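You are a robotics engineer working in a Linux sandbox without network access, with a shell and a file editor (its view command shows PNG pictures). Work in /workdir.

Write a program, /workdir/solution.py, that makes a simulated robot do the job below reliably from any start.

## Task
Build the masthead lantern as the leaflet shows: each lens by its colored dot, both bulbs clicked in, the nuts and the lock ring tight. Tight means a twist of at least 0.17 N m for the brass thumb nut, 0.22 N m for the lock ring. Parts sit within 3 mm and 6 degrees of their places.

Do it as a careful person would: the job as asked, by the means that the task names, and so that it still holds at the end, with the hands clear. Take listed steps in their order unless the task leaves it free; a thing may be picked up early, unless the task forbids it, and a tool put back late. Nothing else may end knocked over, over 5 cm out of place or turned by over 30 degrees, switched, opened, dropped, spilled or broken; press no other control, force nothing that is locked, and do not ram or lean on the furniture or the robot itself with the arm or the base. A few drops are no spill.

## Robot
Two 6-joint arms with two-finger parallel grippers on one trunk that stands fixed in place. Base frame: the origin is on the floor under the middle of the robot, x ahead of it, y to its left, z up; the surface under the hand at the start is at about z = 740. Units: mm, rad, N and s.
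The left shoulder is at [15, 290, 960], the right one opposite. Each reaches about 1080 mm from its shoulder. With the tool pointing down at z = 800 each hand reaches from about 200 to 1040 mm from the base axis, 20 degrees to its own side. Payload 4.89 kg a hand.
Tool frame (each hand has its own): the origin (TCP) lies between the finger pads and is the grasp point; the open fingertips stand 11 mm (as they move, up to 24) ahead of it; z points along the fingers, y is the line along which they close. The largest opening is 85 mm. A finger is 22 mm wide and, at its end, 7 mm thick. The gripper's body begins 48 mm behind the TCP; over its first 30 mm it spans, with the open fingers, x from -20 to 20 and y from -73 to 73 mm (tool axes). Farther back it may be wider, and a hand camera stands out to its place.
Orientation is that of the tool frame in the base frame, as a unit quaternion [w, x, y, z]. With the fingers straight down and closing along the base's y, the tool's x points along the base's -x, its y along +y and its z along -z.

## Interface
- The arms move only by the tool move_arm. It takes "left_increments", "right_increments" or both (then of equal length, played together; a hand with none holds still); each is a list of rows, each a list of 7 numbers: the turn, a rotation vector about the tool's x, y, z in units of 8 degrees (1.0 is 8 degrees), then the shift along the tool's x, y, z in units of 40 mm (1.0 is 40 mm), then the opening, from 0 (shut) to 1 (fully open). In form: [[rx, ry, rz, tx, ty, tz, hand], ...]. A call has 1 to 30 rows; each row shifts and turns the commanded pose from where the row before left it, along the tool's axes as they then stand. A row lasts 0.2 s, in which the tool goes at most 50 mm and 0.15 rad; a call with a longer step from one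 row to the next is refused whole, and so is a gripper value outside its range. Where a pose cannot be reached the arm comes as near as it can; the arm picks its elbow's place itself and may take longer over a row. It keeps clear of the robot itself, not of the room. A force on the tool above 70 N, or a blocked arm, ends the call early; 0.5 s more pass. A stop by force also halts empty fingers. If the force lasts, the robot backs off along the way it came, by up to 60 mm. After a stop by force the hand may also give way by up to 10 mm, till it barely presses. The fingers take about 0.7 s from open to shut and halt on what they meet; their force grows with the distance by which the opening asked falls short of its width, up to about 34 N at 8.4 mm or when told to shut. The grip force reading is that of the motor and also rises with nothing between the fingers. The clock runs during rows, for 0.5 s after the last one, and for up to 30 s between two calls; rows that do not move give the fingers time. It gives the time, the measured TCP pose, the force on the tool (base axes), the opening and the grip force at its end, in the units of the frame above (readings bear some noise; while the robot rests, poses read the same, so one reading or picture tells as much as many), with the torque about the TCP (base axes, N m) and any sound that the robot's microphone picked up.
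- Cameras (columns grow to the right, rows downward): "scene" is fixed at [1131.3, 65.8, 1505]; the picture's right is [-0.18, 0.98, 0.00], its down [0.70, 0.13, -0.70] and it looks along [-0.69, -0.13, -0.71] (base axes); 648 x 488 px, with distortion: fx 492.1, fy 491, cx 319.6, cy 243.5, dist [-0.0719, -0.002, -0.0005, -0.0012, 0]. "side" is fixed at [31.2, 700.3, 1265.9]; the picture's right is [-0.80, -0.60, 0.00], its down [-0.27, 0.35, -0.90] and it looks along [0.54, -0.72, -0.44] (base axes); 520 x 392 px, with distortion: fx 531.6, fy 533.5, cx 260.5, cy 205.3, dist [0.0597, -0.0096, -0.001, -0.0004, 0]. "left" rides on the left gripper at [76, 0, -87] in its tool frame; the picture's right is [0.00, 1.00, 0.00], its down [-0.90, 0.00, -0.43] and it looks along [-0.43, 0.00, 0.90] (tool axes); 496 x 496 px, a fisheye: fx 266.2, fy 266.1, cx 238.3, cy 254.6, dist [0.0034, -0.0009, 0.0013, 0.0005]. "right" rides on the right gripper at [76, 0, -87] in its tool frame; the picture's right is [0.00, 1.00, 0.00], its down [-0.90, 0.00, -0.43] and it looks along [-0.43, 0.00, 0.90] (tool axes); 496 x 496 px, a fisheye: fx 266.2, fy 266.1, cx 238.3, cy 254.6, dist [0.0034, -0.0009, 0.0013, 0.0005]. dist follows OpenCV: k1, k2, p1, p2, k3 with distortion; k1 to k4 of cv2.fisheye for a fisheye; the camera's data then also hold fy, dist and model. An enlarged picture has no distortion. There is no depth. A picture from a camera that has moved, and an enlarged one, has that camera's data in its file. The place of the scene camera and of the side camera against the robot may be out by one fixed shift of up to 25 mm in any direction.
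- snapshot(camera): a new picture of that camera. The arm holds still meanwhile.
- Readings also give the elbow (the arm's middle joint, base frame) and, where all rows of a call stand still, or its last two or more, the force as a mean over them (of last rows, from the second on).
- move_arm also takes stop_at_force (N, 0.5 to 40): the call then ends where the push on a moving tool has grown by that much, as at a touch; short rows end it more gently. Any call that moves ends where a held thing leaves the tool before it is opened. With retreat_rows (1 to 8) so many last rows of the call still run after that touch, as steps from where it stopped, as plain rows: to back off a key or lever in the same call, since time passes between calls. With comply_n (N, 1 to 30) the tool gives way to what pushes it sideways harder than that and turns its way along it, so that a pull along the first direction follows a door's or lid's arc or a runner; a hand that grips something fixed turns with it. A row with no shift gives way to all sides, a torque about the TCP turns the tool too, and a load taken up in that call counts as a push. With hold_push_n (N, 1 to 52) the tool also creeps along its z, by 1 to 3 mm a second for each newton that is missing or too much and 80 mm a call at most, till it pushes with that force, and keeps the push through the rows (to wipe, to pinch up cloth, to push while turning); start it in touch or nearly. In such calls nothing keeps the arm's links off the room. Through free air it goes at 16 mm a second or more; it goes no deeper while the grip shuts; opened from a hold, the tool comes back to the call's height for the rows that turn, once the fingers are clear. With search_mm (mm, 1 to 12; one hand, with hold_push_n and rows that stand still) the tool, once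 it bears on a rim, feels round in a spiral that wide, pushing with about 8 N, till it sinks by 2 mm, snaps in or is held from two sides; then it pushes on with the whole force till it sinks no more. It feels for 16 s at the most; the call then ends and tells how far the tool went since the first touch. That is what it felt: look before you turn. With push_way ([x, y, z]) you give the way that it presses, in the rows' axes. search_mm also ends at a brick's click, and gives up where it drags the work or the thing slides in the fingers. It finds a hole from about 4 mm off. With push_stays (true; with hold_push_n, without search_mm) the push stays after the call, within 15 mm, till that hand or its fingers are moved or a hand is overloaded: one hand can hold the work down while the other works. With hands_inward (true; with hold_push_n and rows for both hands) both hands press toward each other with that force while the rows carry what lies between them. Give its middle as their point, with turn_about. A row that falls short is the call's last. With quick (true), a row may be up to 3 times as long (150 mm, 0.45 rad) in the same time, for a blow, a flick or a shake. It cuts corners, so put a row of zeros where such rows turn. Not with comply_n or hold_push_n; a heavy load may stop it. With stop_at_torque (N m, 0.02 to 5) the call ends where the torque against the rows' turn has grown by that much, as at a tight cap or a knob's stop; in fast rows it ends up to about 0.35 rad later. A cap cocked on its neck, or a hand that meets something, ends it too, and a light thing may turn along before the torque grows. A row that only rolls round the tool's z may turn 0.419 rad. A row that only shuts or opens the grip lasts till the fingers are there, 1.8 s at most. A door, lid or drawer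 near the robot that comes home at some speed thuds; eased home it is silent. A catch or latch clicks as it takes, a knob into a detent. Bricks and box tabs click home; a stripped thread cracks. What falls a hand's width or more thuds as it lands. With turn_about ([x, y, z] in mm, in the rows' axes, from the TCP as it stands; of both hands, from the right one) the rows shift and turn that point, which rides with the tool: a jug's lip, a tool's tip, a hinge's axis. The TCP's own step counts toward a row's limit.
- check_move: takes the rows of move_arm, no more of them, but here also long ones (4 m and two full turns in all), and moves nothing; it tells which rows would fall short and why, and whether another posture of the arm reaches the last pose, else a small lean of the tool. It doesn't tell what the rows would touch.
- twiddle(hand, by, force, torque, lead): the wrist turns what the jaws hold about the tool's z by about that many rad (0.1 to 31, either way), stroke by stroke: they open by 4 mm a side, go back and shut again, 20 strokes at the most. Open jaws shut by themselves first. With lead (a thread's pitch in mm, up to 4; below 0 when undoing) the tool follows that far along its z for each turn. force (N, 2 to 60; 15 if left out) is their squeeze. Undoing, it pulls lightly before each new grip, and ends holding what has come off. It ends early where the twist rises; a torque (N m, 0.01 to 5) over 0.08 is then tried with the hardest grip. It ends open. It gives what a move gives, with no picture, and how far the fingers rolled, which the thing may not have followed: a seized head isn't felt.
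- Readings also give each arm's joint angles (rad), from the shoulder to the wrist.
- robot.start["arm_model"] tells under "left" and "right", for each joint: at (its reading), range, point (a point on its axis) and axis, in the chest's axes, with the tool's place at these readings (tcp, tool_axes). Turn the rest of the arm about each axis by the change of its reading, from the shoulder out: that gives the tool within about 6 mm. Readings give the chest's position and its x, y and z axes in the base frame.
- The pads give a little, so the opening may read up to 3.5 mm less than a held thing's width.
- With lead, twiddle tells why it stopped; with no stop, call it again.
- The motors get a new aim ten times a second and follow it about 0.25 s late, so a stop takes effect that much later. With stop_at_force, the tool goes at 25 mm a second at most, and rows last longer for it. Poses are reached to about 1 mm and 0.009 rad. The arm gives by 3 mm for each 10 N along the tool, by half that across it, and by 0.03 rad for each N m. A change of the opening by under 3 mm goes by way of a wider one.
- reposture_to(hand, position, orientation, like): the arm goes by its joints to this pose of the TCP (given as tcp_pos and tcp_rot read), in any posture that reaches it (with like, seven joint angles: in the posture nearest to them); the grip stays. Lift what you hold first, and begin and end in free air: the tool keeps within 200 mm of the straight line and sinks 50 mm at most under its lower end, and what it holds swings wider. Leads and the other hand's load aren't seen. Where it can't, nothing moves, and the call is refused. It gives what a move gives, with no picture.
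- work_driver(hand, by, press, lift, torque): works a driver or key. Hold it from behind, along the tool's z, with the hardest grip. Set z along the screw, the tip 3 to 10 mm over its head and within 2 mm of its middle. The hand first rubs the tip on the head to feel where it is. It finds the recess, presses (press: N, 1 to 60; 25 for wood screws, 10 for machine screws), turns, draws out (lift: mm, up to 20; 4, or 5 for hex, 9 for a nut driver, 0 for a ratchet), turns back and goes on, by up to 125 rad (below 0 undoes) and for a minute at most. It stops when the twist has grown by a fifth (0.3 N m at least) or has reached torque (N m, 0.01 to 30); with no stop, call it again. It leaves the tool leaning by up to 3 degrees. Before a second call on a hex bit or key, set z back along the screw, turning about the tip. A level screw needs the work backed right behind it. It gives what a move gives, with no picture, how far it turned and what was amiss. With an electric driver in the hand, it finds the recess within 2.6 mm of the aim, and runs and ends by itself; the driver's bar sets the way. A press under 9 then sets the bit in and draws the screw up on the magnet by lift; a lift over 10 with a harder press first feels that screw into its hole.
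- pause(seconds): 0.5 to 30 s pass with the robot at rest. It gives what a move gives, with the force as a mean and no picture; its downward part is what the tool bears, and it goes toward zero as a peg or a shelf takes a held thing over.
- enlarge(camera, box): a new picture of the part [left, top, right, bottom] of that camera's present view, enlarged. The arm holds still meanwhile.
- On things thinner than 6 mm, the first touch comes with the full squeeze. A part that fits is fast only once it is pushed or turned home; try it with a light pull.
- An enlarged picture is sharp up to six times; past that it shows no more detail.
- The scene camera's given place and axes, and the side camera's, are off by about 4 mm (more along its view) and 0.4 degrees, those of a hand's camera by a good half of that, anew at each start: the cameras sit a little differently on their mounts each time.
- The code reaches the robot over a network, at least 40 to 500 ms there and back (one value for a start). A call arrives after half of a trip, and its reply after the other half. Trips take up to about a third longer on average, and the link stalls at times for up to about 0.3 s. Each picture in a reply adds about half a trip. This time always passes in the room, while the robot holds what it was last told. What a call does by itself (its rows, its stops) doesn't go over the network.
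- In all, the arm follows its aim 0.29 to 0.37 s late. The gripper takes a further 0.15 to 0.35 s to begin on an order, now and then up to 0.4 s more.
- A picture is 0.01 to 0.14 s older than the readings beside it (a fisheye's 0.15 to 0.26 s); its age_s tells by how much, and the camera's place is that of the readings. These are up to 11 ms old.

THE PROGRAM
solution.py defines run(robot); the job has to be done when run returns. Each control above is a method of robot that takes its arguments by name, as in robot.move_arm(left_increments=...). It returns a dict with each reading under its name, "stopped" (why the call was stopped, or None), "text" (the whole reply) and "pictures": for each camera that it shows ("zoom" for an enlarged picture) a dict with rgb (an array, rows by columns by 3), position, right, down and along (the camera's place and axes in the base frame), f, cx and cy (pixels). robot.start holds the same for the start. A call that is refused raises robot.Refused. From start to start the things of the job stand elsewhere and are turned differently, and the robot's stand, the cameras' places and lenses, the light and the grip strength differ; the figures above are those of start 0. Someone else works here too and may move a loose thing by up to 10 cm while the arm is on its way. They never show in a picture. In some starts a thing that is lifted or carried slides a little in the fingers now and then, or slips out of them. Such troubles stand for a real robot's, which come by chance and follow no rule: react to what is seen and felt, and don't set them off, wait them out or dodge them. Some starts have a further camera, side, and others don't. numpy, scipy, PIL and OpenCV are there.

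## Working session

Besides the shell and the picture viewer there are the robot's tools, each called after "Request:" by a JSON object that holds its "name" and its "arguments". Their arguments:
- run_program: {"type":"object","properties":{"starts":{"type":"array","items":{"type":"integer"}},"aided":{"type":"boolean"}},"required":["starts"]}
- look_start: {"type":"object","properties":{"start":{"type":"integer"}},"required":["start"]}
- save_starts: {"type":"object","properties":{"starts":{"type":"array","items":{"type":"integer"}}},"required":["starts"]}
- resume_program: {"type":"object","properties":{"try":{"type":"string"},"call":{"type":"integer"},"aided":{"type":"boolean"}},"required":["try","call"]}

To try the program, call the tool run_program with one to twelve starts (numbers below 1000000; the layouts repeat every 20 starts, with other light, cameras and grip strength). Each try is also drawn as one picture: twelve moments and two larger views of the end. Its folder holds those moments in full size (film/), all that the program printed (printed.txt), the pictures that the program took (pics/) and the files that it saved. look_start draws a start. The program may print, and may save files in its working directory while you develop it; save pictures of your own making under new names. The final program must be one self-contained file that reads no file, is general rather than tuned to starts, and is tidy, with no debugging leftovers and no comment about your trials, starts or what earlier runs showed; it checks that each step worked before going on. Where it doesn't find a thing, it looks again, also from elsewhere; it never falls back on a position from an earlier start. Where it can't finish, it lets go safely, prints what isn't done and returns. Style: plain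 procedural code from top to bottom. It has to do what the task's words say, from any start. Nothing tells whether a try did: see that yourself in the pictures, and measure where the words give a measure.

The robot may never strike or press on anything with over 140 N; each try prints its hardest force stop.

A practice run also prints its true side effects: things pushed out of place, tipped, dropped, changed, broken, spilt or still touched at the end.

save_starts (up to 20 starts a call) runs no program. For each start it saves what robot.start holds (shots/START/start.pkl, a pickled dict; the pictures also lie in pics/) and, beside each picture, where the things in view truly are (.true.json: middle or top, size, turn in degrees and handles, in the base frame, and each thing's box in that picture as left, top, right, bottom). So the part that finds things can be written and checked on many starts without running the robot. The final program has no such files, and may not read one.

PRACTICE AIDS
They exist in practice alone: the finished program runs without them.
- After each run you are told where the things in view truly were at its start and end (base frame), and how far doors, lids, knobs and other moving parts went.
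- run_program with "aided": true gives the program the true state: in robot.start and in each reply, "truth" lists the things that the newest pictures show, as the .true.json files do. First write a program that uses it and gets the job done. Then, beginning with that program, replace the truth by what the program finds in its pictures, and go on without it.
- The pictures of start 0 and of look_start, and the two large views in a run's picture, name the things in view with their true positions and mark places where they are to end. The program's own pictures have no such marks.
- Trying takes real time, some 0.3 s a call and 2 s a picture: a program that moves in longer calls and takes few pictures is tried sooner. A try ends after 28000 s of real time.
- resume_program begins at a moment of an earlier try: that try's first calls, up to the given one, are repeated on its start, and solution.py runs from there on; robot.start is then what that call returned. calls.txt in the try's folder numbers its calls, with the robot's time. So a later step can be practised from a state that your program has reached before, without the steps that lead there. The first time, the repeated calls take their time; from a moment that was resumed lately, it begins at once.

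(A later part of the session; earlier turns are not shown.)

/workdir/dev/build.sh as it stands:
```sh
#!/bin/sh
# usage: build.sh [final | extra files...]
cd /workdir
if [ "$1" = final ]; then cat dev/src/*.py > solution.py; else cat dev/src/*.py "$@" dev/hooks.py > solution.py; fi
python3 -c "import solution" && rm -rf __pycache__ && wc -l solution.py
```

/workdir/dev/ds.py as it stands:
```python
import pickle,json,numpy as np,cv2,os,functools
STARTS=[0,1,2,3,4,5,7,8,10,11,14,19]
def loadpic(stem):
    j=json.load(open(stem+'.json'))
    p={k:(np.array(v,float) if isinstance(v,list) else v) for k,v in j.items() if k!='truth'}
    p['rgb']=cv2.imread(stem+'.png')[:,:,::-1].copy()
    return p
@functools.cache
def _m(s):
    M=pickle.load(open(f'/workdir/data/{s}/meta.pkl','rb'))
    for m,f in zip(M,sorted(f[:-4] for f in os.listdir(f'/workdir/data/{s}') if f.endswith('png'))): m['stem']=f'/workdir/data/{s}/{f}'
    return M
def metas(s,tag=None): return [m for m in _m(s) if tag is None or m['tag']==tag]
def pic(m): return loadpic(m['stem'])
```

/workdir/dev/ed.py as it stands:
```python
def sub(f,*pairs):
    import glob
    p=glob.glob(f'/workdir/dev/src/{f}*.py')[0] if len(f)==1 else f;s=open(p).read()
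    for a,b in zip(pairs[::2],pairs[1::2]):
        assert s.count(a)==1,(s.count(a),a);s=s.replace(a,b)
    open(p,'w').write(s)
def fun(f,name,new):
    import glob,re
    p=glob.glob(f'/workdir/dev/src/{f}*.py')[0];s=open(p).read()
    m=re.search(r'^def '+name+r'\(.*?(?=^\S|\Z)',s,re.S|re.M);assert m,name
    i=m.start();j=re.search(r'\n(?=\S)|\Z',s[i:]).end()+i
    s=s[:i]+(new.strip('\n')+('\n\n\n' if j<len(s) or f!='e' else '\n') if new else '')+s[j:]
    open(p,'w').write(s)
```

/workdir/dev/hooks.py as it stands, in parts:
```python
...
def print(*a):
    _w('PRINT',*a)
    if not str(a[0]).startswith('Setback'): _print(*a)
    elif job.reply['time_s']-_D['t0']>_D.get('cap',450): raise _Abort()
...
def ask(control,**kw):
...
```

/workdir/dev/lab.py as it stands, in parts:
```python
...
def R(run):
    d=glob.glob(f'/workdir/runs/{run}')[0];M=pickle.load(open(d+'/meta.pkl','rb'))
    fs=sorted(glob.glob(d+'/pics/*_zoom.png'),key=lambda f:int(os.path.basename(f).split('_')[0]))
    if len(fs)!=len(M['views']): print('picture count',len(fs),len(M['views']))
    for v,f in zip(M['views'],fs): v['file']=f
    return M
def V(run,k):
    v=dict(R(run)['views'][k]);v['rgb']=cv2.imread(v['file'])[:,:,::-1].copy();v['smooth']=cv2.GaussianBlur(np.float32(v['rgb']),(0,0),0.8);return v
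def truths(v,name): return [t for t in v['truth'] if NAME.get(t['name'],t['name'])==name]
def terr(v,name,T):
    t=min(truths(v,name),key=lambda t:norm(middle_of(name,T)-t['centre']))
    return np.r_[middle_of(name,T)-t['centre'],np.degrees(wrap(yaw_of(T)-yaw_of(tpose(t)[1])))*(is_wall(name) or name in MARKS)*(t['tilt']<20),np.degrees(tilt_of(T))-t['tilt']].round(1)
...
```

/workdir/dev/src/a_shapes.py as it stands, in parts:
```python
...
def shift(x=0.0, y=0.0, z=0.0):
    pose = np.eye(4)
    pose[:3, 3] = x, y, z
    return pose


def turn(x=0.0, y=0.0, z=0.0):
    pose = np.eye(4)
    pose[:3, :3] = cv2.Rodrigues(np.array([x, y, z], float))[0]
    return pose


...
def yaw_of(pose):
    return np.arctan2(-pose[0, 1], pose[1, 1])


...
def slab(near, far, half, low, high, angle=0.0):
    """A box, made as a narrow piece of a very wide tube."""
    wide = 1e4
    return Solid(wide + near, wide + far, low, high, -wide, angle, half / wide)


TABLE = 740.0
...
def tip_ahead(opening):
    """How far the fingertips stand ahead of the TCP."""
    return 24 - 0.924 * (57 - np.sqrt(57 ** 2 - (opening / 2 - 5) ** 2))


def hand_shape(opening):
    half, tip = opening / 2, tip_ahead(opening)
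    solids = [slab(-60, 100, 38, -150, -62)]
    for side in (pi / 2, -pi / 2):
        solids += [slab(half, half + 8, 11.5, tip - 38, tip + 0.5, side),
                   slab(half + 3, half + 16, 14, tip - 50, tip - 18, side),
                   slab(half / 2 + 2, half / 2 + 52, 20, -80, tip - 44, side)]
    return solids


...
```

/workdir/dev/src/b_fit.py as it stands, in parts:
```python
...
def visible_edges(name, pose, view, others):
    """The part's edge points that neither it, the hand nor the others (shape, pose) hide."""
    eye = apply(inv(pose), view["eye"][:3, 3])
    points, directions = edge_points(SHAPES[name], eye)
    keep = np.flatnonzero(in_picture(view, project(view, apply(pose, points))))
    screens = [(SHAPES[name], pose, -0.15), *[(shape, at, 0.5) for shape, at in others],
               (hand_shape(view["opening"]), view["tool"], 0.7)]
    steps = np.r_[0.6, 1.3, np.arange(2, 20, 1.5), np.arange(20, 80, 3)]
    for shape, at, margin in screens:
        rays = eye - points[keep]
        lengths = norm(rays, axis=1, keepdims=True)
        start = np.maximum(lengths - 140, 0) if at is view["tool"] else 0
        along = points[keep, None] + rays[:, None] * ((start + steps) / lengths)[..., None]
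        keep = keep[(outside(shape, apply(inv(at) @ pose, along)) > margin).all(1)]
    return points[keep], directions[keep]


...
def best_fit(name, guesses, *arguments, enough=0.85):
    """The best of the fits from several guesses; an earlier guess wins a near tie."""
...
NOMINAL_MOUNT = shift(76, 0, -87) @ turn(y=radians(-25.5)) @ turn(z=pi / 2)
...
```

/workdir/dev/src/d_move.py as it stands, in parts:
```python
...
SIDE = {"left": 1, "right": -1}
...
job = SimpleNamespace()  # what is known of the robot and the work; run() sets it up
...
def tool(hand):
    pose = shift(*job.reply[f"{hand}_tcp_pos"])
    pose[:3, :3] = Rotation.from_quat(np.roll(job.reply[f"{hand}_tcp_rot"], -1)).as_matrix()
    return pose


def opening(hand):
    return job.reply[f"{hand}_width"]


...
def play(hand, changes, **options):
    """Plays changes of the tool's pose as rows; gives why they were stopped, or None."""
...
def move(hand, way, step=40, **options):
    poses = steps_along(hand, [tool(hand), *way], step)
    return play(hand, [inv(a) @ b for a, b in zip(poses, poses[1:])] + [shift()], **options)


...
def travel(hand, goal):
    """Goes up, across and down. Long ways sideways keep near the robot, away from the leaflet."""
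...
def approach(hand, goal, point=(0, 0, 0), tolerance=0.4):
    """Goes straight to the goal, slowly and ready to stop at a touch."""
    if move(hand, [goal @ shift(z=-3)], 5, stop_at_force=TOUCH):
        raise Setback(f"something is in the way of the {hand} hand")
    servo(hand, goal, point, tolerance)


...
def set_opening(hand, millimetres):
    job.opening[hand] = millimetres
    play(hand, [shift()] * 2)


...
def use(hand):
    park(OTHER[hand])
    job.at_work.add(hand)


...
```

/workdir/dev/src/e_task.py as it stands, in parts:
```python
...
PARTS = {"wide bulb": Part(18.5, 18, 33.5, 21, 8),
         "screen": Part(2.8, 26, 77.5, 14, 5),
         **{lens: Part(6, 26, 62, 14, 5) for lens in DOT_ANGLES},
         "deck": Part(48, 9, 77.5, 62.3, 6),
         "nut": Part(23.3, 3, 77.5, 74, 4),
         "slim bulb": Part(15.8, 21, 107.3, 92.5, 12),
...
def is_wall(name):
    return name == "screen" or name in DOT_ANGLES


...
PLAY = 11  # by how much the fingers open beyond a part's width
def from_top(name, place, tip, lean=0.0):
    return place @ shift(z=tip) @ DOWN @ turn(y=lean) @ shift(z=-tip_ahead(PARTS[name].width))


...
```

View /workdir/tmp/a.png

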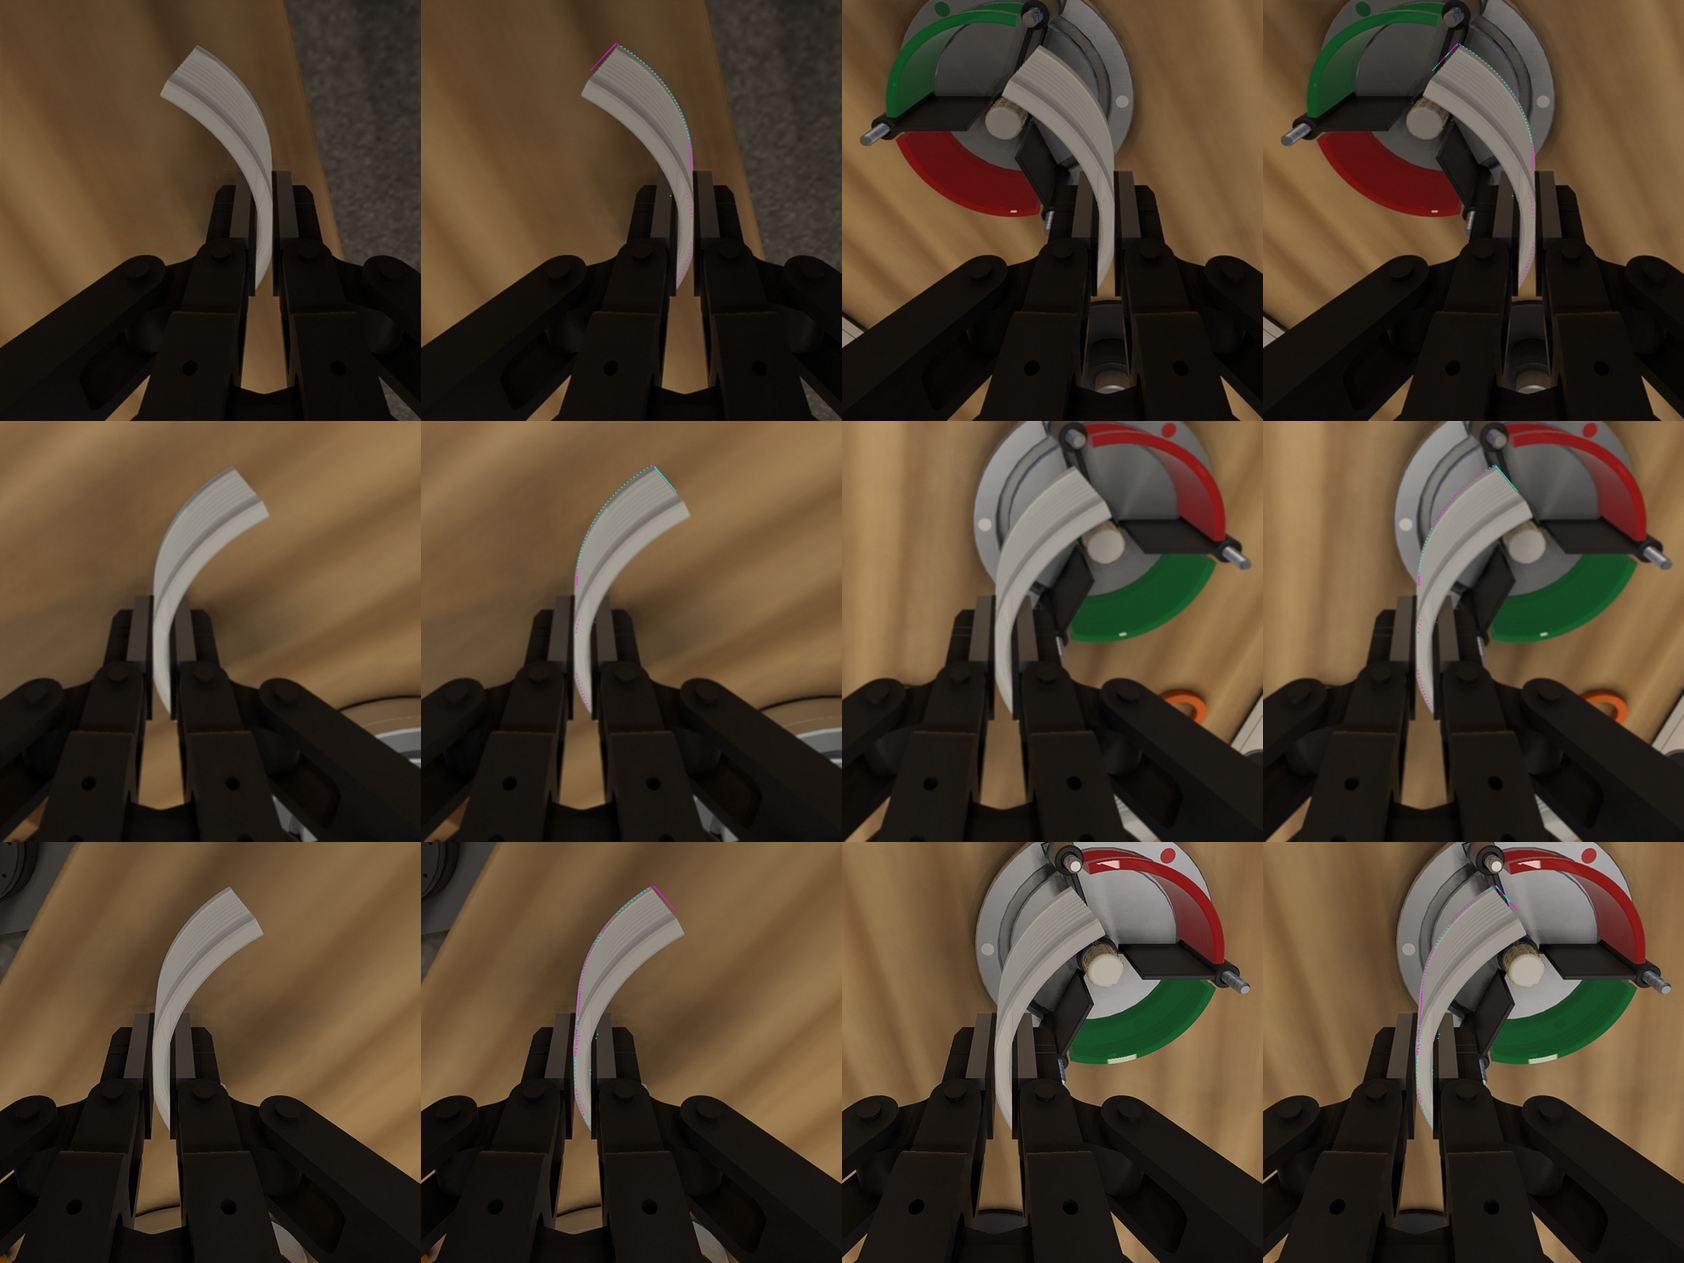

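```bash
cd /workdir && ./py - <<'P'
from ed import *
sub('b','''(hand_shape(view["opening"]), view["tool"], 0.7)]''','''(fingers(view["opening"]), view["tool"], 0.7)]''')
fun('a','hand_shape','''
def fingers(opening):
    half, tip, solids = opening / 2, tip_ahead(opening), []
    for side in (pi / 2, -pi / 2):
        solids += [slab(half, half + 8, 11.5, tip - 38, tip + 0.5, side),
                   slab(half + 3, half + 16, 14, tip - 50, tip - 18, side),
                   slab(half / 2 + 2, half / 2 + 52, 20, -80, tip - 44, side)]
    return solids


def hand_shape(opening):
    return [*fingers(opening), slab(-60, 100, 38, -150, -62)]
''')
P
./py - <<'P'
from lab import *
for run in sorted(glob.glob('runs/016*')):
    run=run[5:];print(run)
    last=None;o=[]
    for k,v in enumerate(R(run)['views']):
        if 'check_hold' in v['by']:
            F=[f for f in R(run)['fits'] if k in f['views']];f=F[0];n=f['name']
            if not is_wall(n): continue
            v=V(run,k);at=v['tool']
            if 'line_up' not in v['by']:
                h=inv(at)@f['guess']
                T,q=best_fit(n,[at@shift(x)@h for x in(0,-4,4)],[v],f['doubt'],2,(),f['about']);last=inv(at)@T
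                print('  ',' '.join(o));o=[f"{n} {k} q{q:.2f} dx{(last[:3,3]-h[:3,3])[0]:.1f}"]
            else:
                T,q=best_fit(n,[at@shift(z=x)@last for x in(0,3.5,7)],[v],f['doubt'],2,(),f['about']);d=inv(at)@T
                o.append(f"| q{q:.2f} d{(d[:3,3]-last[:3,3]).round(1)} e{terr(v,n,T)[[0,1,2,4]]}")
    print('  ',' '.join(o))
P
```

```text
016_start22
   
   screen 33 q0.94 dx-0.3 | q0.92 d[-0.2 -0.  -0.2] e[ 1.  -0.4  0.  -0.4]
   screen 40 q0.92 dx-0.4 | q0.94 d[-0.2  0.   0.1] e[-0.1 -0.4 -0.6  0.3]
   screen 47 q0.92 dx-0.6 | q0.93 d[0.1 0.  0. ] e[ 0.7  1.1 -0.4  0.5]
   red lens 54 q0.86 dx-0.1 | q0.88 d[-0.2  0.  -0.3] e[0.3 0.1 0.  0.3] | q0.88 d[-0.3  0.  -0.3] e[ 0.9  0.  -0.1 -0.4]
   green lens 63 q0.88 dx-0.5 | q0.86 d[-0.2  0.  -0.3] e[0.3 0.3 0.4 0.4]
   white lens 73 q0.82 dx-0.6 | q0.93 d[-0.4  0.   0.6] e[-0.2  0.8 -0.6  0.8] | q0.94 d[-0.5  0.   0.7] e[-0.8 -0.1 -1.2  0.1] | q0.92 d[-1.   0.   0.6] e[ 0.   0.7 -1.   0.3]
   white lens 82 q0.91 dx-0.6 | q0.94 d[-0.3  0.   0.1] e[ 0.5  0.  -0.3  0.3]
016_start23
   
   screen 33 q0.86 dx0.5 | q0.90 d[-0.6 -0.   0.4] e[-0.5  0.1 -0.7  0.7]
   screen 40 q0.84 dx0.2 | q0.95 d[-0.7  0.   0.4] e[ 0.7 -0.6  0.2  0.8]
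   screen 47 q0.88 dx-0.0 | q0.93 d[-0.4 -0.   0.3] e[ 0.4  1.  -0.3  0.7]
   red lens 54 q0.90 dx0.1 | q0.91 d[-0.2  0.  -0. ] e[-0.8  0.7 -0.4 -0.6]
   green lens 61 q0.89 dx0.2 | q0.94 d[-0.2 -0.   2.4] e[-0.8 -0.3 -0.8  0.5]
   white lens 68 q0.79 dx-0.0 | q0.82 d[-0.6 -0.   1.2] e[ 0.5 -0.6 -2.1  0.9]
016_start24
   
   screen 33 q0.90 dx-0.4 | q0.93 d[-0.4 -0.  -0.1] e[-0.5  0.  -1.   0.5]
   screen 40 q0.89 dx-0.2 | q0.89 d[-0.4 -0.   0.3] e[-0.2 -0.2 -0.4  0.6]
016_start26
   
   screen 33 q0.89 dx0.1 | q0.89 d[-0.5  0.   0.3] e[-0.4 -0.6  0.1  0.5]
   screen 40 q0.93 dx0.2 | q0.93 d[-0.6 -0.   0.5] e[0.1 0.1 0.  0.7]
   screen 47 q0.91 dx0.2 | q0.88 d[-0.7  0.   0.4] e[-0.7  0.1  0.1  0.6]
   red lens 54 q0.88 dx0.3 | q0.80 d[-0.5  0.  -0.1] e[ 0.1 -0.3 -0.   0.8]
   green lens 65 q0.84 dx-0.0 | q0.88 d[-0.3  0.   0.2] e[-0.4 -0.  -0.4  0.5]
   white lens 72 q0.90 dx0.0 | q0.94 d[-0.2  0.  -0.3] e[-0.   0.3 -0.4  0.3]
016_start31
   
   screen 46 q0.93 dx-0.1 | q0.94 d[-0.3  0.   0.2] e[ 0.9  0.7  0.2 -0.8]
   screen 53 q0.85 dx-0.3 | q0.92 d[-0.3  0.   0.3] e[ 0.5  0.5 -0.6 -0.7]
   screen 60 q0.89 dx-0.4 | q0.92 d[-0.2  0.   0.3] e[ 0.7  1.  -0.4  0.3]
   red lens 67 q0.85 dx-0.3
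   red lens 70 q0.85 dx-0.1 | q0.80 d[-0.4 -0.   0.1] e[ 0.5 -0.2 -0.2  0.3]
   green lens 77 q0.89 dx-0.4 | q0.87 d[-0.3  0.   0.3] e[ 0.3 -0.1 -0.3  0.5]
   white lens 84 q0.82 dx0.1 | q0.74 d[-0.  -0.  -0.5] e[-0.4  0.4  0.4  0.3] | q0.74 d[-0.1 -0.  -0.7] e[ 0.2 -0.3  0.5  0.2] | q0.75 d[-0.1 -0.  -0.8] e[ 0.6 -0.3  0.6  0.5]
   white lens 93 q0.87 dx-0.5 | q0.80 d[-0.1 -0.  -0.1] e[ 0.4 -0.2 -0.4  0.4] | q0.80 d[-0.1 -0.  -0. ] e[-0.5 -0.4 -0.2 -0.5] | q0.79 d[-0.8 -0.   0.1] e[-0.5 -0.6 -1.  -0.3]
016_start39
   
   screen 33 q0.89 dx-0.2 | q0.95 d[-0.3  0.   0.3] e[-0.4  0.1 -0.6  0.2]
   screen 40 q0.93 dx0.1 | q0.94 d[-0.4 -0.   0.4] e[ 0.4 -0.6 -0.9  0.7]
   screen 63 q0.81 dx-0.1 | q0.89 d[-0.3  0.   0.3] e[   0.2    0.7   -0.5 -179.7] | q0.92 d[-0.2  0.   0.1] e[   0.1    0.5    0.  -176.9]
   red lens 72 q0.89 dx0.0 | q0.83 d[-0.3  0.  -0.5] e[0.4 0.1 0.8 0.6]
   green lens 79 q0.94 dx-0.2 | q0.84 d[-0.2  0.  -0.3] e[-0.2 -0.5  0.2  0.5]
   white lens 86 q0.84 dx-0.6 | q0.76 d[ 0.2  0.  -0.7] e[-0.4 -0.1  0.5  0.2]
```

```bash
cd /workdir && for d in runs/016*; do echo $d; awk '/^STEP/{if(s!="")printf "%s:%d/%ds ",s,n,$(NF-2)-t; s=$2;n=0;t=$(NF-2)} /VIEW.*line_up$/{n++} END{print s":"n}' $d/log.txt; done; ./lg 016_start39 3 'servo/move|FIT' | tail -22; ./lg 016_start22 4 'servo/move|FIT' | tail -22
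```

```text
runs/016_start22
0:0/86s 0:1/47s 1:1/50s 2:1/47s 3:1/50s 4:2/65s 5:1/43s 6:4/174s 7:12
runs/016_start23
0:0/91s 0:1/44s 1:1/54s 2:1/59s 3:1/52s 4:1/57s 5:1/49s 6:1/55s 7:1/41s 8:1/395s 9:1/306s 10:1/260s 11:1/46s 12:2/55s 13:1/46s 14:2
runs/016_start24
0:0/86s 0:1/42s 1:1/57s 2:1/44s 3:0
runs/016_start26
0:0/91s 0:1/46s 1:1/55s 2:1/65s 3:1/50s 4:1/55s 5:1/105s 6:1/62s 7:1/56s 8:1/223s 9:1/203s 10:1/208s 11:1/40s 12:1/42s 13:1/50s 14:1
runs/016_start31
0:0/106s 0:1/149s 1:1/62s 2:1/64s 3:1/57s 4:1/85s 5:1/53s 6:6/271s 7:12/561s 8:1/217s 9:1/213s 10:1/212s 11:1/48s 12:1/44s 13:1/51s 14:1
runs/016_start39
0:0/87s 0:1/47s 1:1/60s 2:1/50s 3:2/260s 4:1/38s 5:1/50s 6:1/57s 7:1/55s 8:1/200s 9:1/203s 10:1/199s 11:1/39s 12:1/36s 13:1/49s 14:1
236 VIEW 65 insert/line_up/check_hold
237 t445 insert r [470.8 185.3 883.2] y99.1 w 2.6 
238 t447 insert/approach r [471.5 184.1 875.9] y99.1 w 2.6 
246 t461 insert/press r [472.4 185.2 846.7] y99.1 F [-1.7, 1.7, 0.9] w 2.6 
247 t467 insert/press r [472.1 185.1 821.6] y99.1 F [-0.7, 2.8, 0.8] w 2.6 
248 t471 insert/press r [472. 185.1 809.6] y99.1 F [-2.0, 2.0, 0.2] w 2.6 
249 t475 insert r [472. 184.7 882.5] y99.1 w 2.6 
250 t476 line_up/travel r [472.5 183.9 882.5] y99.1 w 2.6 
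251 VIEW 66 insert/line_up
252 VIEW 67 insert/line_up/check_hold
253 t478 insert r [473.1 182. 883.7] y99.1 w 2.6 
254 t479 insert/approach r [472.8 183.1 876.5] y99.1 w 2.6 
257 t488 insert/press r [472.2 183.7 843.3] y99.0 F [-1.9, 3.1, 0.1] w 2.6 
258 t494 insert/press r [471.9 183. 820.1] y99.1 F [-1.1, 3.3, 0.9] w 2.6 
259 t497 insert/press r [472.1 183.2 807.4] y99.1 F [-1.3, 2.0, 0.1] w 2.6 
260 t499 release/set_opening r [472.2 183.1 806.1] y99.1 w 14.0 
 MOVED light screen [473.0, 179.0, 781.0] -81.0 -> [473.0, 179.0, 778.0] -81.0 180
261 t501 release r [471.9 182.4 840.8] y99.1 w 14.0 
262 t505 is_seated/travel r [485.4 242.7 945.] y-0.0 w 14.0 
263 VIEW 68 is_seated
264 t507 is_seated/travel r [485.9 88.5 945.2] y-0.0 w 14.0 
265 VIEW 69 is_seated
170 t300 line_up/travel l [561.1 105.4 880.4] y-62.3 w 6.0 
171 VIEW 55 insert/line_up
172 VIEW 56 insert/line_up/check_hold
173 t302 insert l [561.6 105.6 879.5] y-62.2 w 6.0 
174 t304 insert/approach l [561.3 103.9 858.] y-62.7 w 6.0 
179 t315 insert/press l [561.6 103.7 806.8] y-62.6 F [-1.1, -1.4, 2.6] w 6.0 
180 t317 insert/press l [562.1 104. 804.8] y-62.5 F [-1.9, -2.3, 4.4] w 6.0 
181 t320 insert/press l [562.3 104. 804.8] y-62.5 F [-1.1, -2.5, 4.8] w 6.0 
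182 t324 insert l [562. 104.3 877.5] y-62.5 w 6.0 
183 t325 line_up/travel l [561.9 104.4 880.4] y-62.5 w 6.0 
184 VIEW 57 insert/line_up
185 VIEW 58 insert/line_up/check_hold
186 t327 insert l [561.5 105.4 879.3] y-62.0 w 6.0 
187 t329 insert/approach l [561.3 105.2 857.9] y-62.5 w 6.0 
189 t336 insert/press l [560.9 104.6 804.5] y-62.4 F [-0.6, 0.8, 3.7] w 6.0 
190 t338 insert/press l [561.2 104.5 804.4] y-62.5 F [-0.8, 0.0, 5.3] w 6.0 
191 t340 release/set_opening l [561.1 104.6 804.4] y-62.4 w 16.5 
192 t343 release l [561.4 104. 837.2] y-62.4 w 16.5 
193 t346 is_seated/travel l [533.6 60. 944.7] y-0.1 w 16.5 
194 VIEW 59 is_seated
195 t348 is_seated/travel l [534.7 209.6 945.2] y-0.2 w 16.5 
196 VIEW 60 is_seated
```

```bash
cd /workdir && W=400 ./lg 016_start23 9 'servo/move|FIT' | tail -16;  W=400 ./lg 016_start23 14 'servo/move|FIT' | tail -18; grep -h tighten runs/016*/log.txt | grep -v "move\|set_opening" | grep STOP | sed -E 's/ +/ /g' | cut -c1-330
```

```text
331 VIEW 95 insert/line_up
332 VIEW 96 insert/line_up/check_hold
333 t920 insert l [523.9 1.4 888.5] y0.1 w 23.7 
334 t923 insert/approach l [525. 2. 852.2] y0.2 w 23.7 
342 t934 insert/press l [524.4 2.1 841.3] y0.2 F [-0.2, 0.9, 3.1] w 23.7 
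343 t999 tighten l [525.4 2. 837.8] y-179.5 w 36.3 ['fingers rolled: 18.85', 'strokes: 7']
 MOVED brass thumb nut [525.0, 2.0, 822.0] -100.0 -> [525.0, 2.0, 819.0] -103.0 0
344 t1062 tighten l [525.3 2.4 836.6] y-179.4 w 35.6 ['fingers rolled: 15.708', 'strokes: 6']
345 t1140 tighten l [525.3 2.1 836.2] y-49.3 w 35.6 ['fingers rolled: 8.133', 'strokes: 9']
346 t1198 tighten l [524.8 2.3 836.3] y34.1 F [0.0, -0.6, 0.2] w 35.6 STOP the twist at the wrist rose to the torque asked for ['fingers rolled: 4.381', 'strokes: 7']
347 t1200 tighten/set_opening l [524.8 2.3 836.3] y34.1 w 34.8 
348 t1202 tighten l [524.1 3.6 872.2] y34.1 w 34.8 
349 t1205 is_seated/travel l [535.3 42.2 944.2] y0.2 w 34.8 
350 VIEW 97 is_seated
351 t1208 is_seated/travel l [532.8 190.9 948.2] y-0.3 w 34.8 
352 VIEW 98 is_seated
 MOVED light screen [522.0, 20.0, 778.0] -80.0 -> [516.0, 19.0, 778.0] -87.0 0
 MOVED light screen [474.0, 70.0, 778.0] 168.0 -> [475.0, 75.0, 778.0] 161.0 0
 MOVED light screen [539.0, 95.0, 778.0] 55.0 -> [542.0, 92.0, 778.0] 48.0 0
 MOVED red lens [482.0, 30.0, 778.0] -136.0 -> [478.0, 33.0, 778.0] -141.0 0
 MOVED green lens [498.0, 102.0, 778.0] 110.0 -> [502.0, 104.0, 778.0] 104.0 0
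 MOVED white lens [554.0, 53.0, 778.0] -12.0 -> [553.0, 48.0, 778.0] -18.0 0
 MOVED brass thumb nut [525.0, 2.0, 816.0] -127.0 -> [517.0, 1.0, 816.0] -133.0 0
 MOVED brass thumb nut [549.0, 110.0, 816.0] -173.0 -> [554.0, 106.0, 816.0] -180.0 0
 MOVED brass thumb nut [456.0, 74.0, 816.0] -80.0 -> [457.0, 81.0, 816.0] -86.0 0
533 t1775 tighten/set_opening r [514.1 61.3 863.8] y-21.6 w 68.1 
534 t1777 tighten r [513.7 61.2 898.6] y-21.6 w 68.1 
535 t1779 is_seated/travel r [533.4 82.1 946.8] y0.2 w 68.1 
536 VIEW 146 is_seated
537 t1782 is_seated/travel r [532.7 -70.3 943.] y-0.2 w 68.1 
538 VIEW 147 is_seated
539 t1786 park/travel r [422.9 -499.4 999.] y0.5 w 68.1 
PRINT The lantern is built.
END t 1786.1 cpu 39
314 t892 tighten l [456.1 74.1 837.1] y-38.1 F [-0.2, -0.9, 0.0] Mz 0.04 w 35.5 STOP the twist at the wrist rose to the torque asked for ['fingers rolled: 3.019', 'strokes: 5']
346 t1198 tighten l [524.8 2.3 836.3] y34.1 F [0.0, -0.6, 0.2] Mz 0.01 w 35.6 STOP the twist at the wrist rose to the torque asked for ['fingers rolled: 4.381', 'strokes: 7']
396 t1458 tighten r [548.5 111.6 836.7] y-19.5 F [-0.2, 0.3, 0.3] Mz 0.0 w 36.0 STOP the twist at the wrist rose to the torque asked for ['fingers rolled: 4.573', 'strokes: 5']
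532 t1773 tighten r [514.1 61.3 863.8] y-21.6 F [1.1, 0.1, -0.3] Mz 0.0 w 71.7 STOP the twist at the wrist rose to the torque asked for ['fingers rolled: 1.082', 'strokes: 3']
354 t804 tighten l [510.4 123.5 836.6] y-25.3 F [-0.5, 0.6, 0.0] Mz 0.02 w 35.2 STOP the twist at the wrist rose to the torque asked for ['fingers rolled: 3.491', 'strokes: 4']
381 t1006 tighten l [484. 220.6 839.1] y19.6 F [0.2, 0.0, -0.9] Mz 0.02 w 36.5 STOP the twist at the wrist rose to the torque asked for ['fingers rolled: 3.927', 'strokes: 4']
414 t1216 tighten l [410.5 135.8 838.4] y-30.0 F [0.1, 0.2, 0.0] Mz 0.02 w 35.2 STOP the twist at the wrist rose to the torque asked for ['fingers rolled: 3.491', 'strokes: 4']
528 t1496 tighten r [463.8 162.4 851.6] y-18.4 F [0.1, -0.1, -0.1] Mz -0.02 w 71.9 STOP the twist at the wrist rose to the torque asked for ['fingers rolled: 1.361', 'strokes: 3']
592 t1619 tighten l [679.1 99.6 836. ] y-37.2 F [0.4, 0.3, -0.7] Mz 0.01 w 35.5 STOP the twist at the wrist rose to the torque asked for ['fingers rolled: 3.508', 'strokes: 4']
621 t1833 tighten l [587. 140.2 838.5] y-23.4 F [0.2, 0.0, -0.3] Mz -0.01 w 35.7 STOP the twist at the wrist rose to the torque asked for ['fingers rolled: 3.508', 'strokes: 4']
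649 t2044 tighten l [605.9 30.5 834.3] y-49.0 F [-0.3, 0.5, 0.5] Mz 0.0 w 36.4 STOP the twist at the wrist rose to the torque asked for ['fingers rolled: 3.665', 'strokes: 4']
748 t2333 tighten r [619.3 88.5 852.1] y-18.4 F [-0.2, -0.3, -0.1] Mz -0.01 w 72.4 STOP the twist at the wrist rose to the torque asked for ['fingers rolled: 1.379', 'strokes: 3']
398 t902 tighten l [517. 252. 837.4] y21.3 F [0.2, -0.3, -0.3] Mz -0.02 w 35.6 STOP the twist at the wrist rose to the torque asked for ['fingers rolled: 3.979', 'strokes: 4']
430 t1106 tighten l [417. 256.6 837.6] y9.1 F [-0.2, 0.7, 0.9] Mz 0.0 w 36.4 STOP the twist at the wrist rose to the torque asked for ['fingers rolled: 3.979', 'strokes: 4']
462 t1306 tighten l [474.7 161.3 832.9] y-29.7 F [-0.3, -1.0, 0.1] Mz -0.01 w 35.4 STOP the twist at the wrist rose to the torque asked for ['fingers rolled: 3.526', 'strokes: 4']
573 t1571 tighten l [464.1 220.9 853.2] y-8.0 F [0.6, 0.0, 0.4] Mz -0.03 w 71.6 STOP the twist at the wrist rose to the torque asked for ['fingers rolled: 0.332', 'strokes: 2']
```

```bash
cd /workdir && tail -3 runs/016_start26/calls.txt | cut -c1-200; cat > dev/x_tight.py <<'P'


def run(robot):
    vars(job).update(robot=robot, reply=robot.start, opening=dict.fromkeys(SIDE, 85), at_work=set(), holds={},
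                     mount=dict.fromkeys(SIDE, NOMINAL_MOUNT), lantern=shift(z=TABLE), done=0, leads={}, clicked=False)
    h='left';use(h);set_opening(h,80)
    things=[t for t in job.reply['truth'] if t['name'] in('brass thumb nut','lock ring')]
    for i,t in enumerate(things):
        n='nut' if 'nut' in t['name'] else 'lock ring'
        T=shift(*t['centre'][:2],t['foot_top_z'][0]);g=from_top(n,shift(),PARTS[n].tip)
        job.opening[h]=PARTS[n].width+PLAY
        travel(h,shift(z=60)@T@g);approach(h,T@g);set_opening(h,0)
        def rd():
            r=ask('pause',seconds=1.0);u=min([x for x in r['truth'] if x['name']==t['name']],key=lambda x:norm(np.subtract(x['centre'],t['centre'])))
            b=[x for x in r['truth'] if x['name']=='lantern deck'][0]
            return f"{np.degrees(yaw_of(tool(h))):.0f}:{r[h+'_moment'][2]:.2f}/{u['yaw']:.0f}/{b['yaw']:.0f}"
        for sg,cnt in ((1,14),(-1,14)) if i%2 else ((-1,14),):
            o=[rd()]
            for k in range(cnt):
                play(h,[turn(z=sg*radians(1.5 if k<8 else 4))]);o.append(rd())
            print(n,sg,' '.join(o))
        set_opening(h,PARTS[n].width+PLAY);move(h,[tool(h)@shift(z=-40)],7)
P
dev/build.sh dev/x_tight.py
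```

```text
533 1504.6 s move_arm
534 1504.7 s enlarge
535 1509.5 s move_arm
1284 solution.py
```

Request:
{"name": "resume_program", "arguments": {"try": "016_start26", "call": 535, "aided": true}}

```text
start 26: the program crashed; ended at 1671 s after 109 calls; force stops 0; side effects: lantern dome is still touched; picture: runs/017_start26/film.png
truly, at the start (base frame, mm): lantern base middle [465.0, 163.0, 779.0], turned 49.0 degrees; light screen middle [524.0, -231.0, 764.0], turned -138.0 degrees; light screen middle [627.0, 148.0, 764.0], turned 139.0 degrees; light screen middle [334.0, -74.0, 764.0], turned 2.0 degrees; red lens middle [436.0, 358.0, 764.0], turned -119.0 degrees; green lens middle [292.0, 528.0, 764.0], turned -51.0 degrees; white lens middle [318.0, 263.0, 764.0], turned 6.0 degrees; lantern deck middle [494.0, 517.0, 763.0], turned 169.0 degrees; seal ring middle [541.0, -16.0, 744.0], turned -171.0 degrees; lens dome middle [624.0, -85.0, 760.0], turned 60.0 degrees; wide bulb middle [343.0, 17.0, 758.0], turned 41.0 degrees; slim bulb middle [358.0, -171.0, 759.0], turned -97.0 degrees; brass thumb nut middle [296.0, 9.0, 748.0], turned 65.0 degrees; brass thumb nut middle [282.0, 55.0, 748.0], turned -98.0 degrees; brass thumb nut middle [275.0, -58.0, 748.0], turned 35.0 degrees; lock ring middle [607.0, -227.0, 752.0], turned -157.0 degrees
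truly, at the end (base frame, mm): lantern base middle [463.0, 164.0, 779.0], turned 50.0 degrees; light screen middle [476.0, 203.0, 778.0], turned 73.0 degrees; light screen middle [495.0, 137.0, 778.0], turned -40.0 degrees; light screen middle [425.0, 144.0, 778.0], turned -153.0 degrees; red lens middle [507.0, 177.0, 778.0], turned 17.0 degrees; green lens middle [459.0, 118.0, 778.0], turned -96.0 degrees; white lens middle [431.0, 190.0, 778.0], turned 140.0 degrees; lantern deck middle [463.0, 163.0, 825.0], turned 50.0 degrees; seal ring middle [464.0, 163.0, 836.0], turned -145.0 degrees; lens dome middle [463.0, 163.0, 860.0], turned 58.0 degrees; wide bulb middle [463.0, 164.0, 779.0], turned 42.0 degrees; slim bulb middle [463.0, 163.0, 851.0], turned -80.0 degrees; brass thumb nut middle [410.0, 136.0, 816.0], turned 81.0 degrees; brass thumb nut middle [509.0, 125.0, 816.0], turned -108.0 degrees; brass thumb nut middle [481.0, 221.0, 816.0], turned 35.0 degrees; lock ring middle [463.0, 163.0, 836.0], turned -165.0 degrees
nut -1 -0:-0.05/44/49 1:-0.03/46/49 3:-0.08/47/49 4:0.00/49/49 6:-0.05/50/49 7:-0.01/52/49 9:-0.04/53/49 10:-0.09/54/49 12:-0.05/56/49 16:-0.03/60/49 20:-0.03/64/49 24:-0.03/68/49 28:-0.02/72/49 32:-0.04/76/49 36:-0.03/80/49
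nut 1 0:0.13/-130/49 -1:0.18/-131/49 -3:0.17/-132/49 -4:0.20/-133/49 -6:0.17/-133/49 -7:0.21/-134/49 -9:0.13/-134/49 -10:0.13/-135/49 -12:0.19/-135/49 -16:0.11/-135/49 -20:0.09/-136/49 -24:0.09/-136/49 -28:0.11/-136/49 -32:0.12/-136/49 -36:0.18/-137/49
nut -1 -36:0.17/-137/49 -35:-0.05/-137/49 -33:-0.09/-136/49 -32:-0.03/-136/49 -30:0.01/-136/49 -29:-0.05/-135/49 -28:-0.20/-134/50 -26:-0.15/-133/50 -25:-0.08/-133/50 -20:-0.13/-128/50 -16:-0.02/-124/50 -12:-0.10/-120/50 -8:-0.06/-116/50 -4:-0.06/-112/50 -0:-0.03/-108/50
Traceback (most recent call last):
  File "solution.py", line 1279, in run
    try: _run(robot)
         ~~~~^^^^^^^
  File "solution.py", line 1202, in run
    travel(h,shift(z=60)@T@g);approach(h,T@g);set_opening(h,0)
                              ~~~~~~~~^^^^^^^
  File "solution.py", line 633, in approach
    raise Setback(f"something is in the way of the {hand} hand")
<run_path>.Setback: something is in the way of the left hand
```

```bash
cd /workdir && sed -E 's/ +/ /g' runs/017_start26/log.txt | cut -c1-150 | awk 'NR<16 || (NR>38 && NR<80)'; ./py - <<'P'
from lab import *
for run in ['016_start26','016_start23']:
  for v in R(run)['views']:
    if v['done']>=8 and 'is_seated' in v['by']: print(v['done'],[(t['centre'][2],t['yaw']-truths(v,'base')[0]['yaw']) for t in truths(v,'nut')])
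P
```

```text
1 t1511 set_opening l [ 421.1 596. 1000.3] y0.1 F [-0.3, -0.2, 0.3] Mz 0.02 w 80.5 
2 t1516 travel/move l [407.7 131.5 893.3] y0.1 F [0.7, -0.3, -0.2] Mz -0.03 w 34.9 
3 t1520 approach/move l [411.1 137.6 840.1] y0.1 F [0.2, 0.0, 0.3] Mz 0.01 w 34.9 
4 t1521 approach/servo/move l [411.1 134.9 833.5] y0.1 F [-0.5, 0.0, -0.3] Mz 0.03 w 34.9 
5 t1522 approach/servo/move l [410.2 134.4 835.5] y-0.3 F [0.5, -1.4, -0.2] Mz 0.02 w 34.9 
6 t1524 approach/servo/move l [410.5 135.7 834.6] y-0.3 F [0.3, 0.0, 0.2] Mz -0.03 w 34.9 
7 t1525 approach/servo/move l [410.5 135.7 834.7] y-0.3 F [-1.0, 0.5, -0.2] Mz 0.0 w 34.9 
8 t1526 approach/servo/move l [409.6 135.2 834.7] y-0.3 F [-0.3, 0.7, 0.2] Mz 0.03 w 34.9 
9 t1528 set_opening l [409.7 135.5 834.7] y-0.3 F [-1.1, 0.9, 0.8] Mz -0.06 w 23.1 
10 t1529 rd r [ 422.5 -500.3 1001.7] y0.3 F [0.1, 0.4, 0.4] Mz 0.01 w 68.0 
11 t1530 l [409.7 135.4 834.7] y0.7 F [-1.6, 0.6, 1.2] Mz -0.26 w 23.1 
12 t1532 rd r [ 422.5 -500.3 1001.6] y0.3 F [0.7, 0.7, 0.9] Mz 0.01 w 68.0 
13 t1533 l [409.7 135.4 834.7] y2.1 F [-1.2, 2.8, -0.5] Mz -0.23 w 23.1 
14 t1534 rd r [ 422.5 -500.2 1001.7] y0.3 F [0.2, 0.0, -0.2] Mz 0.01 w 68.0 
15 t1536 l [409.7 135.2 834.7] y4.0 F [3.0, 1.5, -0.2] Mz -0.25 w 23.1 
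PRINT nut -1 -0:-0.05/44/49 1:-0.03/46/49 3:-0.08/47/49 4:0.00/49/49 6:-0.05/50/49 7:-0.01/52/49 9:-0.04/53/49 10:-0.09/54/49 12:-0.05/56/49 16:-0.03/
39 t1568 set_opening l [409.1 135. 834.8] y36.0 F [-0.2, -0.5, 0.4] Mz 0.02 w 34.3 
40 t1571 move l [408.5 135.2 874.5] y36.0 F [-0.2, -1.2, 0.0] Mz 0.02 w 34.3 
41 t1573 travel/move l [510.3 122.6 895.6] y-0.0 F [0.3, 0.0, -0.1] Mz 0.0 w 34.3 
42 t1577 approach/move l [508.6 124.1 838.2] y-0.0 F [-0.3, 0.4, 0.7] Mz 0.02 w 34.3 
43 t1578 approach/servo/move l [508. 124.4 833.6] y-0.0 F [-0.5, -0.5, -0.1] Mz -0.01 w 34.3 
44 t1579 approach/servo/move l [509.2 122.9 834.7] y-0.0 F [0.1, -0.5, -0.3] Mz 0.0 w 34.3 
45 t1580 approach/servo/move l [509.5 124.2 834.7] y-0.0 F [0.5, -0.6, 0.1] Mz -0.03 w 34.3 
46 t1582 approach/servo/move l [508.5 123.8 834.6] y-0.0 F [0.0, 0.3, -0.7] Mz 0.03 w 34.3 
47 t1583 set_opening l [508.6 123.6 834.7] y-0.0 F [-0.5, -2.0, 0.0] Mz -0.04 w 23.6 
48 t1585 rd r [ 422.5 -500.3 1001.6] y0.3 F [-0.7, 0.0, 0.1] Mz 0.04 w 68.0 
49 t1586 l [508.6 123.7 834.7] y-0.9 F [0.6, -6.0, 0.6] Mz 0.42 w 23.6 
50 t1588 rd r [ 422.5 -500.4 1001.6] y0.3 F [0.5, -0.2, -0.2] Mz 0.01 w 68.0 
51 t1589 l [508.5 123.7 834.7] y-2.2 F [-0.3, -2.7, 1.8] Mz 0.43 w 23.6 
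52 t1590 rd r [ 422.6 -500.4 1001.6] y0.3 F [-0.6, 0.1, -0.7] Mz 0.0 w 68.0 
53 t1591 l [508.6 123.7 834.7] y-3.9 F [-1.4, -4.5, 0.5] Mz 0.41 w 23.6 
54 t1593 rd r [ 422.5 -500.4 1001.6] y0.3 F [-0.7, 0.4, 0.1] Mz -0.04 w 68.0 
55 t1594 l [508.4 123.7 834.7] y-5.6 F [0.6, -3.3, 0.1] Mz 0.41 w 23.6 
56 t1596 rd r [ 422.6 -500.4 1001.6] y0.3 F [-0.2, 1.0, 0.4] Mz -0.01 w 68.0 
57 t1597 l [508.3 123.8 834.7] y-6.8 F [0.3, -4.0, 1.1] Mz 0.36 w 23.6 
58 t1598 rd r [ 422.5 -500.4 1001.6] y0.3 F [0.2, 0.1, -0.1] Mz 0.0 w 68.0 
59 t1599 l [508.2 123.7 834.7] y-8.6 F [0.5, -3.6, 2.2] Mz 0.37 w 24.1 
60 t1601 rd r [ 422.5 -500.4 1001.6] y0.3 F [-0.8, 0.2, 0.4] Mz 0.01 w 68.0 
61 t1602 l [508.2 123.8 834.6] y-9.9 F [1.2, -3.1, 3.0] Mz 0.38 w 24.1 
62 t1603 rd r [ 422.5 -500.4 1001.6] y0.3 F [-0.8, -0.3, -0.4] Mz 0.02 w 68.0 
63 t1604 l [508. 123.9 834.6] y-11.4 F [0.5, -3.0, 2.3] Mz 0.34 w 24.1 
64 t1606 rd r [ 422.5 -500.4 1001.6] y0.3 F [-0.6, 0.3, 0.2] Mz -0.03 w 68.0 
65 t1607 l [508.2 123.8 834.5] y-15.6 F [-0.2, -1.7, 3.0] Mz 0.28 w 24.1 
66 t1609 rd r [ 422.5 -500.3 1001.7] y0.3 F [-0.3, 0.0, -0.5] Mz 0.03 w 68.0 
67 t1610 l [508.3 123.8 834.5] y-19.6 F [-1.8, -1.0, 4.0] Mz 0.22 w 24.1 
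68 t1611 rd r [ 422.4 -500.4 1001.7] y0.3 F [-1.0, -0.3, 0.0] Mz 0.0 w 68.0 
69 t1612 l [508.1 124. 834.4] y-23.9 F [0.7, -2.2, 2.8] Mz 0.17 w 23.4 
70 t1614 rd r [ 422.5 -500.4 1001.6] y0.3 F [-0.5, 0.4, -0.8] Mz 0.0 w 68.0 
71 t1615 l [508. 124.1 834.4] y-28.0 F [-1.0, 0.0, 0.8] Mz 0.19 w 23.5 
72 t1617 rd r [ 422.5 -500.3 1001.7] y0.3 F [-0.8, 0.2, 0.0] Mz -0.04 w 68.0 
73 t1618 l [508.1 124.1 834.4] y-31.6 F [-0.3, 0.9, -0.4] Mz 0.34 w 23.5 
74 t1619 rd r [ 422.5 -500.3 1001.7] y0.3 F [-0.3, 0.8, -0.2] Mz 0.01 w 68.0 
75 t1620 l [508.4 123.9 834.3] y-35.2 F [-2.1, -2.1, 0.1] Mz 0.48 w 23.9 
76 t1622 rd r [ 422.5 -500.4 1001.6] y0.3 F [0.2, -0.2, -0.5] Mz 0.0 w 68.0 
PRINT nut 1 0:0.13/-130/49 -1:0.18/-131/49 -3:0.17/-132/49 -4:0.20/-133/49 -6:0.17/-133/49 -7:0.21/-134/49 -9:0.13/-134/49 -10:0.13/-135/49 -12:0.19/-
77 t1624 rd r [ 422.5 -500.4 1001.6] y0.3 F [0.3, 0.6, 0.1] Mz -0.05 w 68.0 
8 [(748.0, 21.0), (816.0, -180.0), (748.0, -14.0)]
8 [(748.0, 21.0), (816.0, -180.0), (748.0, -14.0)]
9 [(748.0, 21.0), (816.0, -180.0), (816.0, -16.0)]
9 [(748.0, 21.0), (816.0, -180.0), (816.0, -16.0)]
10 [(816.0, -6.0), (816.0, -180.0), (816.0, -16.0)]
10 [(816.0, -6.0), (816.0, -180.0), (816.0, -16.0)]
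11 [(816.0, -5.0), (816.0, -179.0), (816.0, -15.0)]
11 [(816.0, -5.0), (816.0, -179.0), (816.0, -15.0)]
12 [(816.0, -5.0), (816.0, -179.0), (816.0, -15.0)]
12 [(816.0, -5.0), (816.0, -179.0), (816.0, -15.0)]
13 [(816.0, -5.0), (816.0, -179.0), (816.0, -15.0)]
13 [(816.0, -5.0), (816.0, -179.0), (816.0, -15.0)]
14 [(816.0, -5.0), (816.0, -179.0), (816.0, -15.0)]
14 [(816.0, -5.0), (816.0, -179.0), (816.0, -15.0)]
8 [(748.0, -29.0), (748.0, -19.0), (816.0, 22.0)]
8 [(748.0, -29.0), (748.0, -19.0), (816.0, 22.0)]
9 [(816.0, -24.0), (748.0, -18.0), (816.0, 23.0)]
9 [(816.0, -24.0), (748.0, -18.0), (816.0, 23.0)]
10 [(816.0, -24.0), (816.0, -70.0), (816.0, 23.0)]
10 [(816.0, -24.0), (816.0, -70.0), (816.0, 23.0)]
11 [(816.0, -24.0), (816.0, -70.0), (816.0, 23.0)]
11 [(816.0, -24.0), (816.0, -70.0), (816.0, 23.0)]
12 [(816.0, -25.0), (816.0, -71.0), (816.0, 22.0)]
12 [(816.0, -25.0), (816.0, -71.0), (816.0, 22.0)]
13 [(816.0, -25.0), (816.0, -71.0), (816.0, 22.0)]
13 [(816.0, -25.0), (816.0, -71.0), (816.0, 22.0)]
14 [(816.0, -24.0), (816.0, -71.0), (816.0, 23.0)]
14 [(816.0, -24.0), (816.0, -71.0), (816.0, 23.0)]
```

```bash
cd /workdir && sed -E 's/ +/ /g' runs/017_start26/log.txt | grep -E '^[0-9]+ t[0-9]+ l ' | sed -E 's/.* y([-0-9.]+) F.*Mz ([-0-9.]+).*/\1:\2/' | tr '\n' ' '; echo; sed -E 's/ +/ /g' runs/017_start26/log.txt | grep -B6 -A3 STOP | cut -c1-250; grep -h heard runs/01[67]*/log.txt | sed -E 's/.*(heard: [^]]*).*/\1/' | sort | uniq -c
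```

```text
0.7:-0.26 2.1:-0.23 4.0:-0.25 5.5:-0.17 7.0:-0.18 8.4:-0.16 9.9:-0.15 11.4:-0.13 15.5:-0.14 19.5:-0.1 23.7:-0.08 27.5:-0.09 31.6:-0.1 35.9:-0.05 -0.9:0.42 -2.2:0.43 -3.9:0.41 -5.6:0.41 -6.8:0.36 -8.6:0.37 -9.9:0.38 -11.4:0.34 -15.6:0.28 -19.6:0.22 -23.9:0.17 -28.0:0.19 -31.6:0.34 -35.2:0.48 -35.0:-0.09 -33.7:-0.13 -32.2:-0.18 -30.9:-0.26 -29.3:-0.3 -28.0:-0.33 -26.6:-0.45 -25.0:-0.43 -20.4:-0.14 -16.6:-0.33 -12.6:-0.25 -8.5:-0.19 -4.4:-0.12 -0.5:-0.12 
104 t1660 l [508.2 125.2 834.6] y-0.5 F [0.8, 0.5, 0.6] Mz -0.12 w 23.2 
105 t1662 rd r [ 422.6 -500.3 1001.6] y0.3 F [-0.2, -0.3, 0.1] Mz -0.02 w 68.0 
PRINT nut -1 -36:0.17/-137/49 -35:-0.05/-137/49 -33:-0.09/-136/49 -32:-0.03/-136/49 -30:0.01/-136/49 -29:-0.05/-135/49 -28:-0.20/-134/50 -26:-0.15/-133/50 -25:-0.08/-133/50 -20:-0.13/-128/50 -16:-0.02/-124/50 -12:-0.10/-120/50 -8:-0.06/-116/50 -4:-0.
106 t1664 set_opening l [508.1 125.2 835.3] y-0.3 F [0.6, -0.7, -0.3] Mz 0.0 w 34.6 
107 t1666 move l [507.8 125.2 874.7] y-0.3 F [0.0, -0.7, 0.0] Mz -0.02 w 34.6 
108 t1669 travel/move l [481. 220.9 895. ] y0.1 F [0.0, 1.1, -0.5] Mz 0.0 w 34.6 
109 t1671 approach/move l [483. 220. 856.3] y0.0 F [-0.8, 0.3, 0.6] Mz -0.01 w 34.6 STOP stopped in row 10 (left hand): the force on the tool changed by as much as was asked; the commanded pose now lies on the row's line, as far along as the tool got
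Traceback (most recent call last):
 File "solution.py", line 1279, in run
 try: _run(robot)
```

```bash
cd /workdir && ./py - <<'P'
from ed import *
sub('/workdir/dev/x_tight.py',"in('brass thumb nut','lock ring')","in('lock ring',)","r=ask('pause',seconds=1.0)","r=job.reply","((1,14),(-1,14)) if i%2 else ((-1,14),)","((-1,12),(1,18))")
P
dev/build.sh dev/x_tight.py
```

```text
1284 solution.py
```

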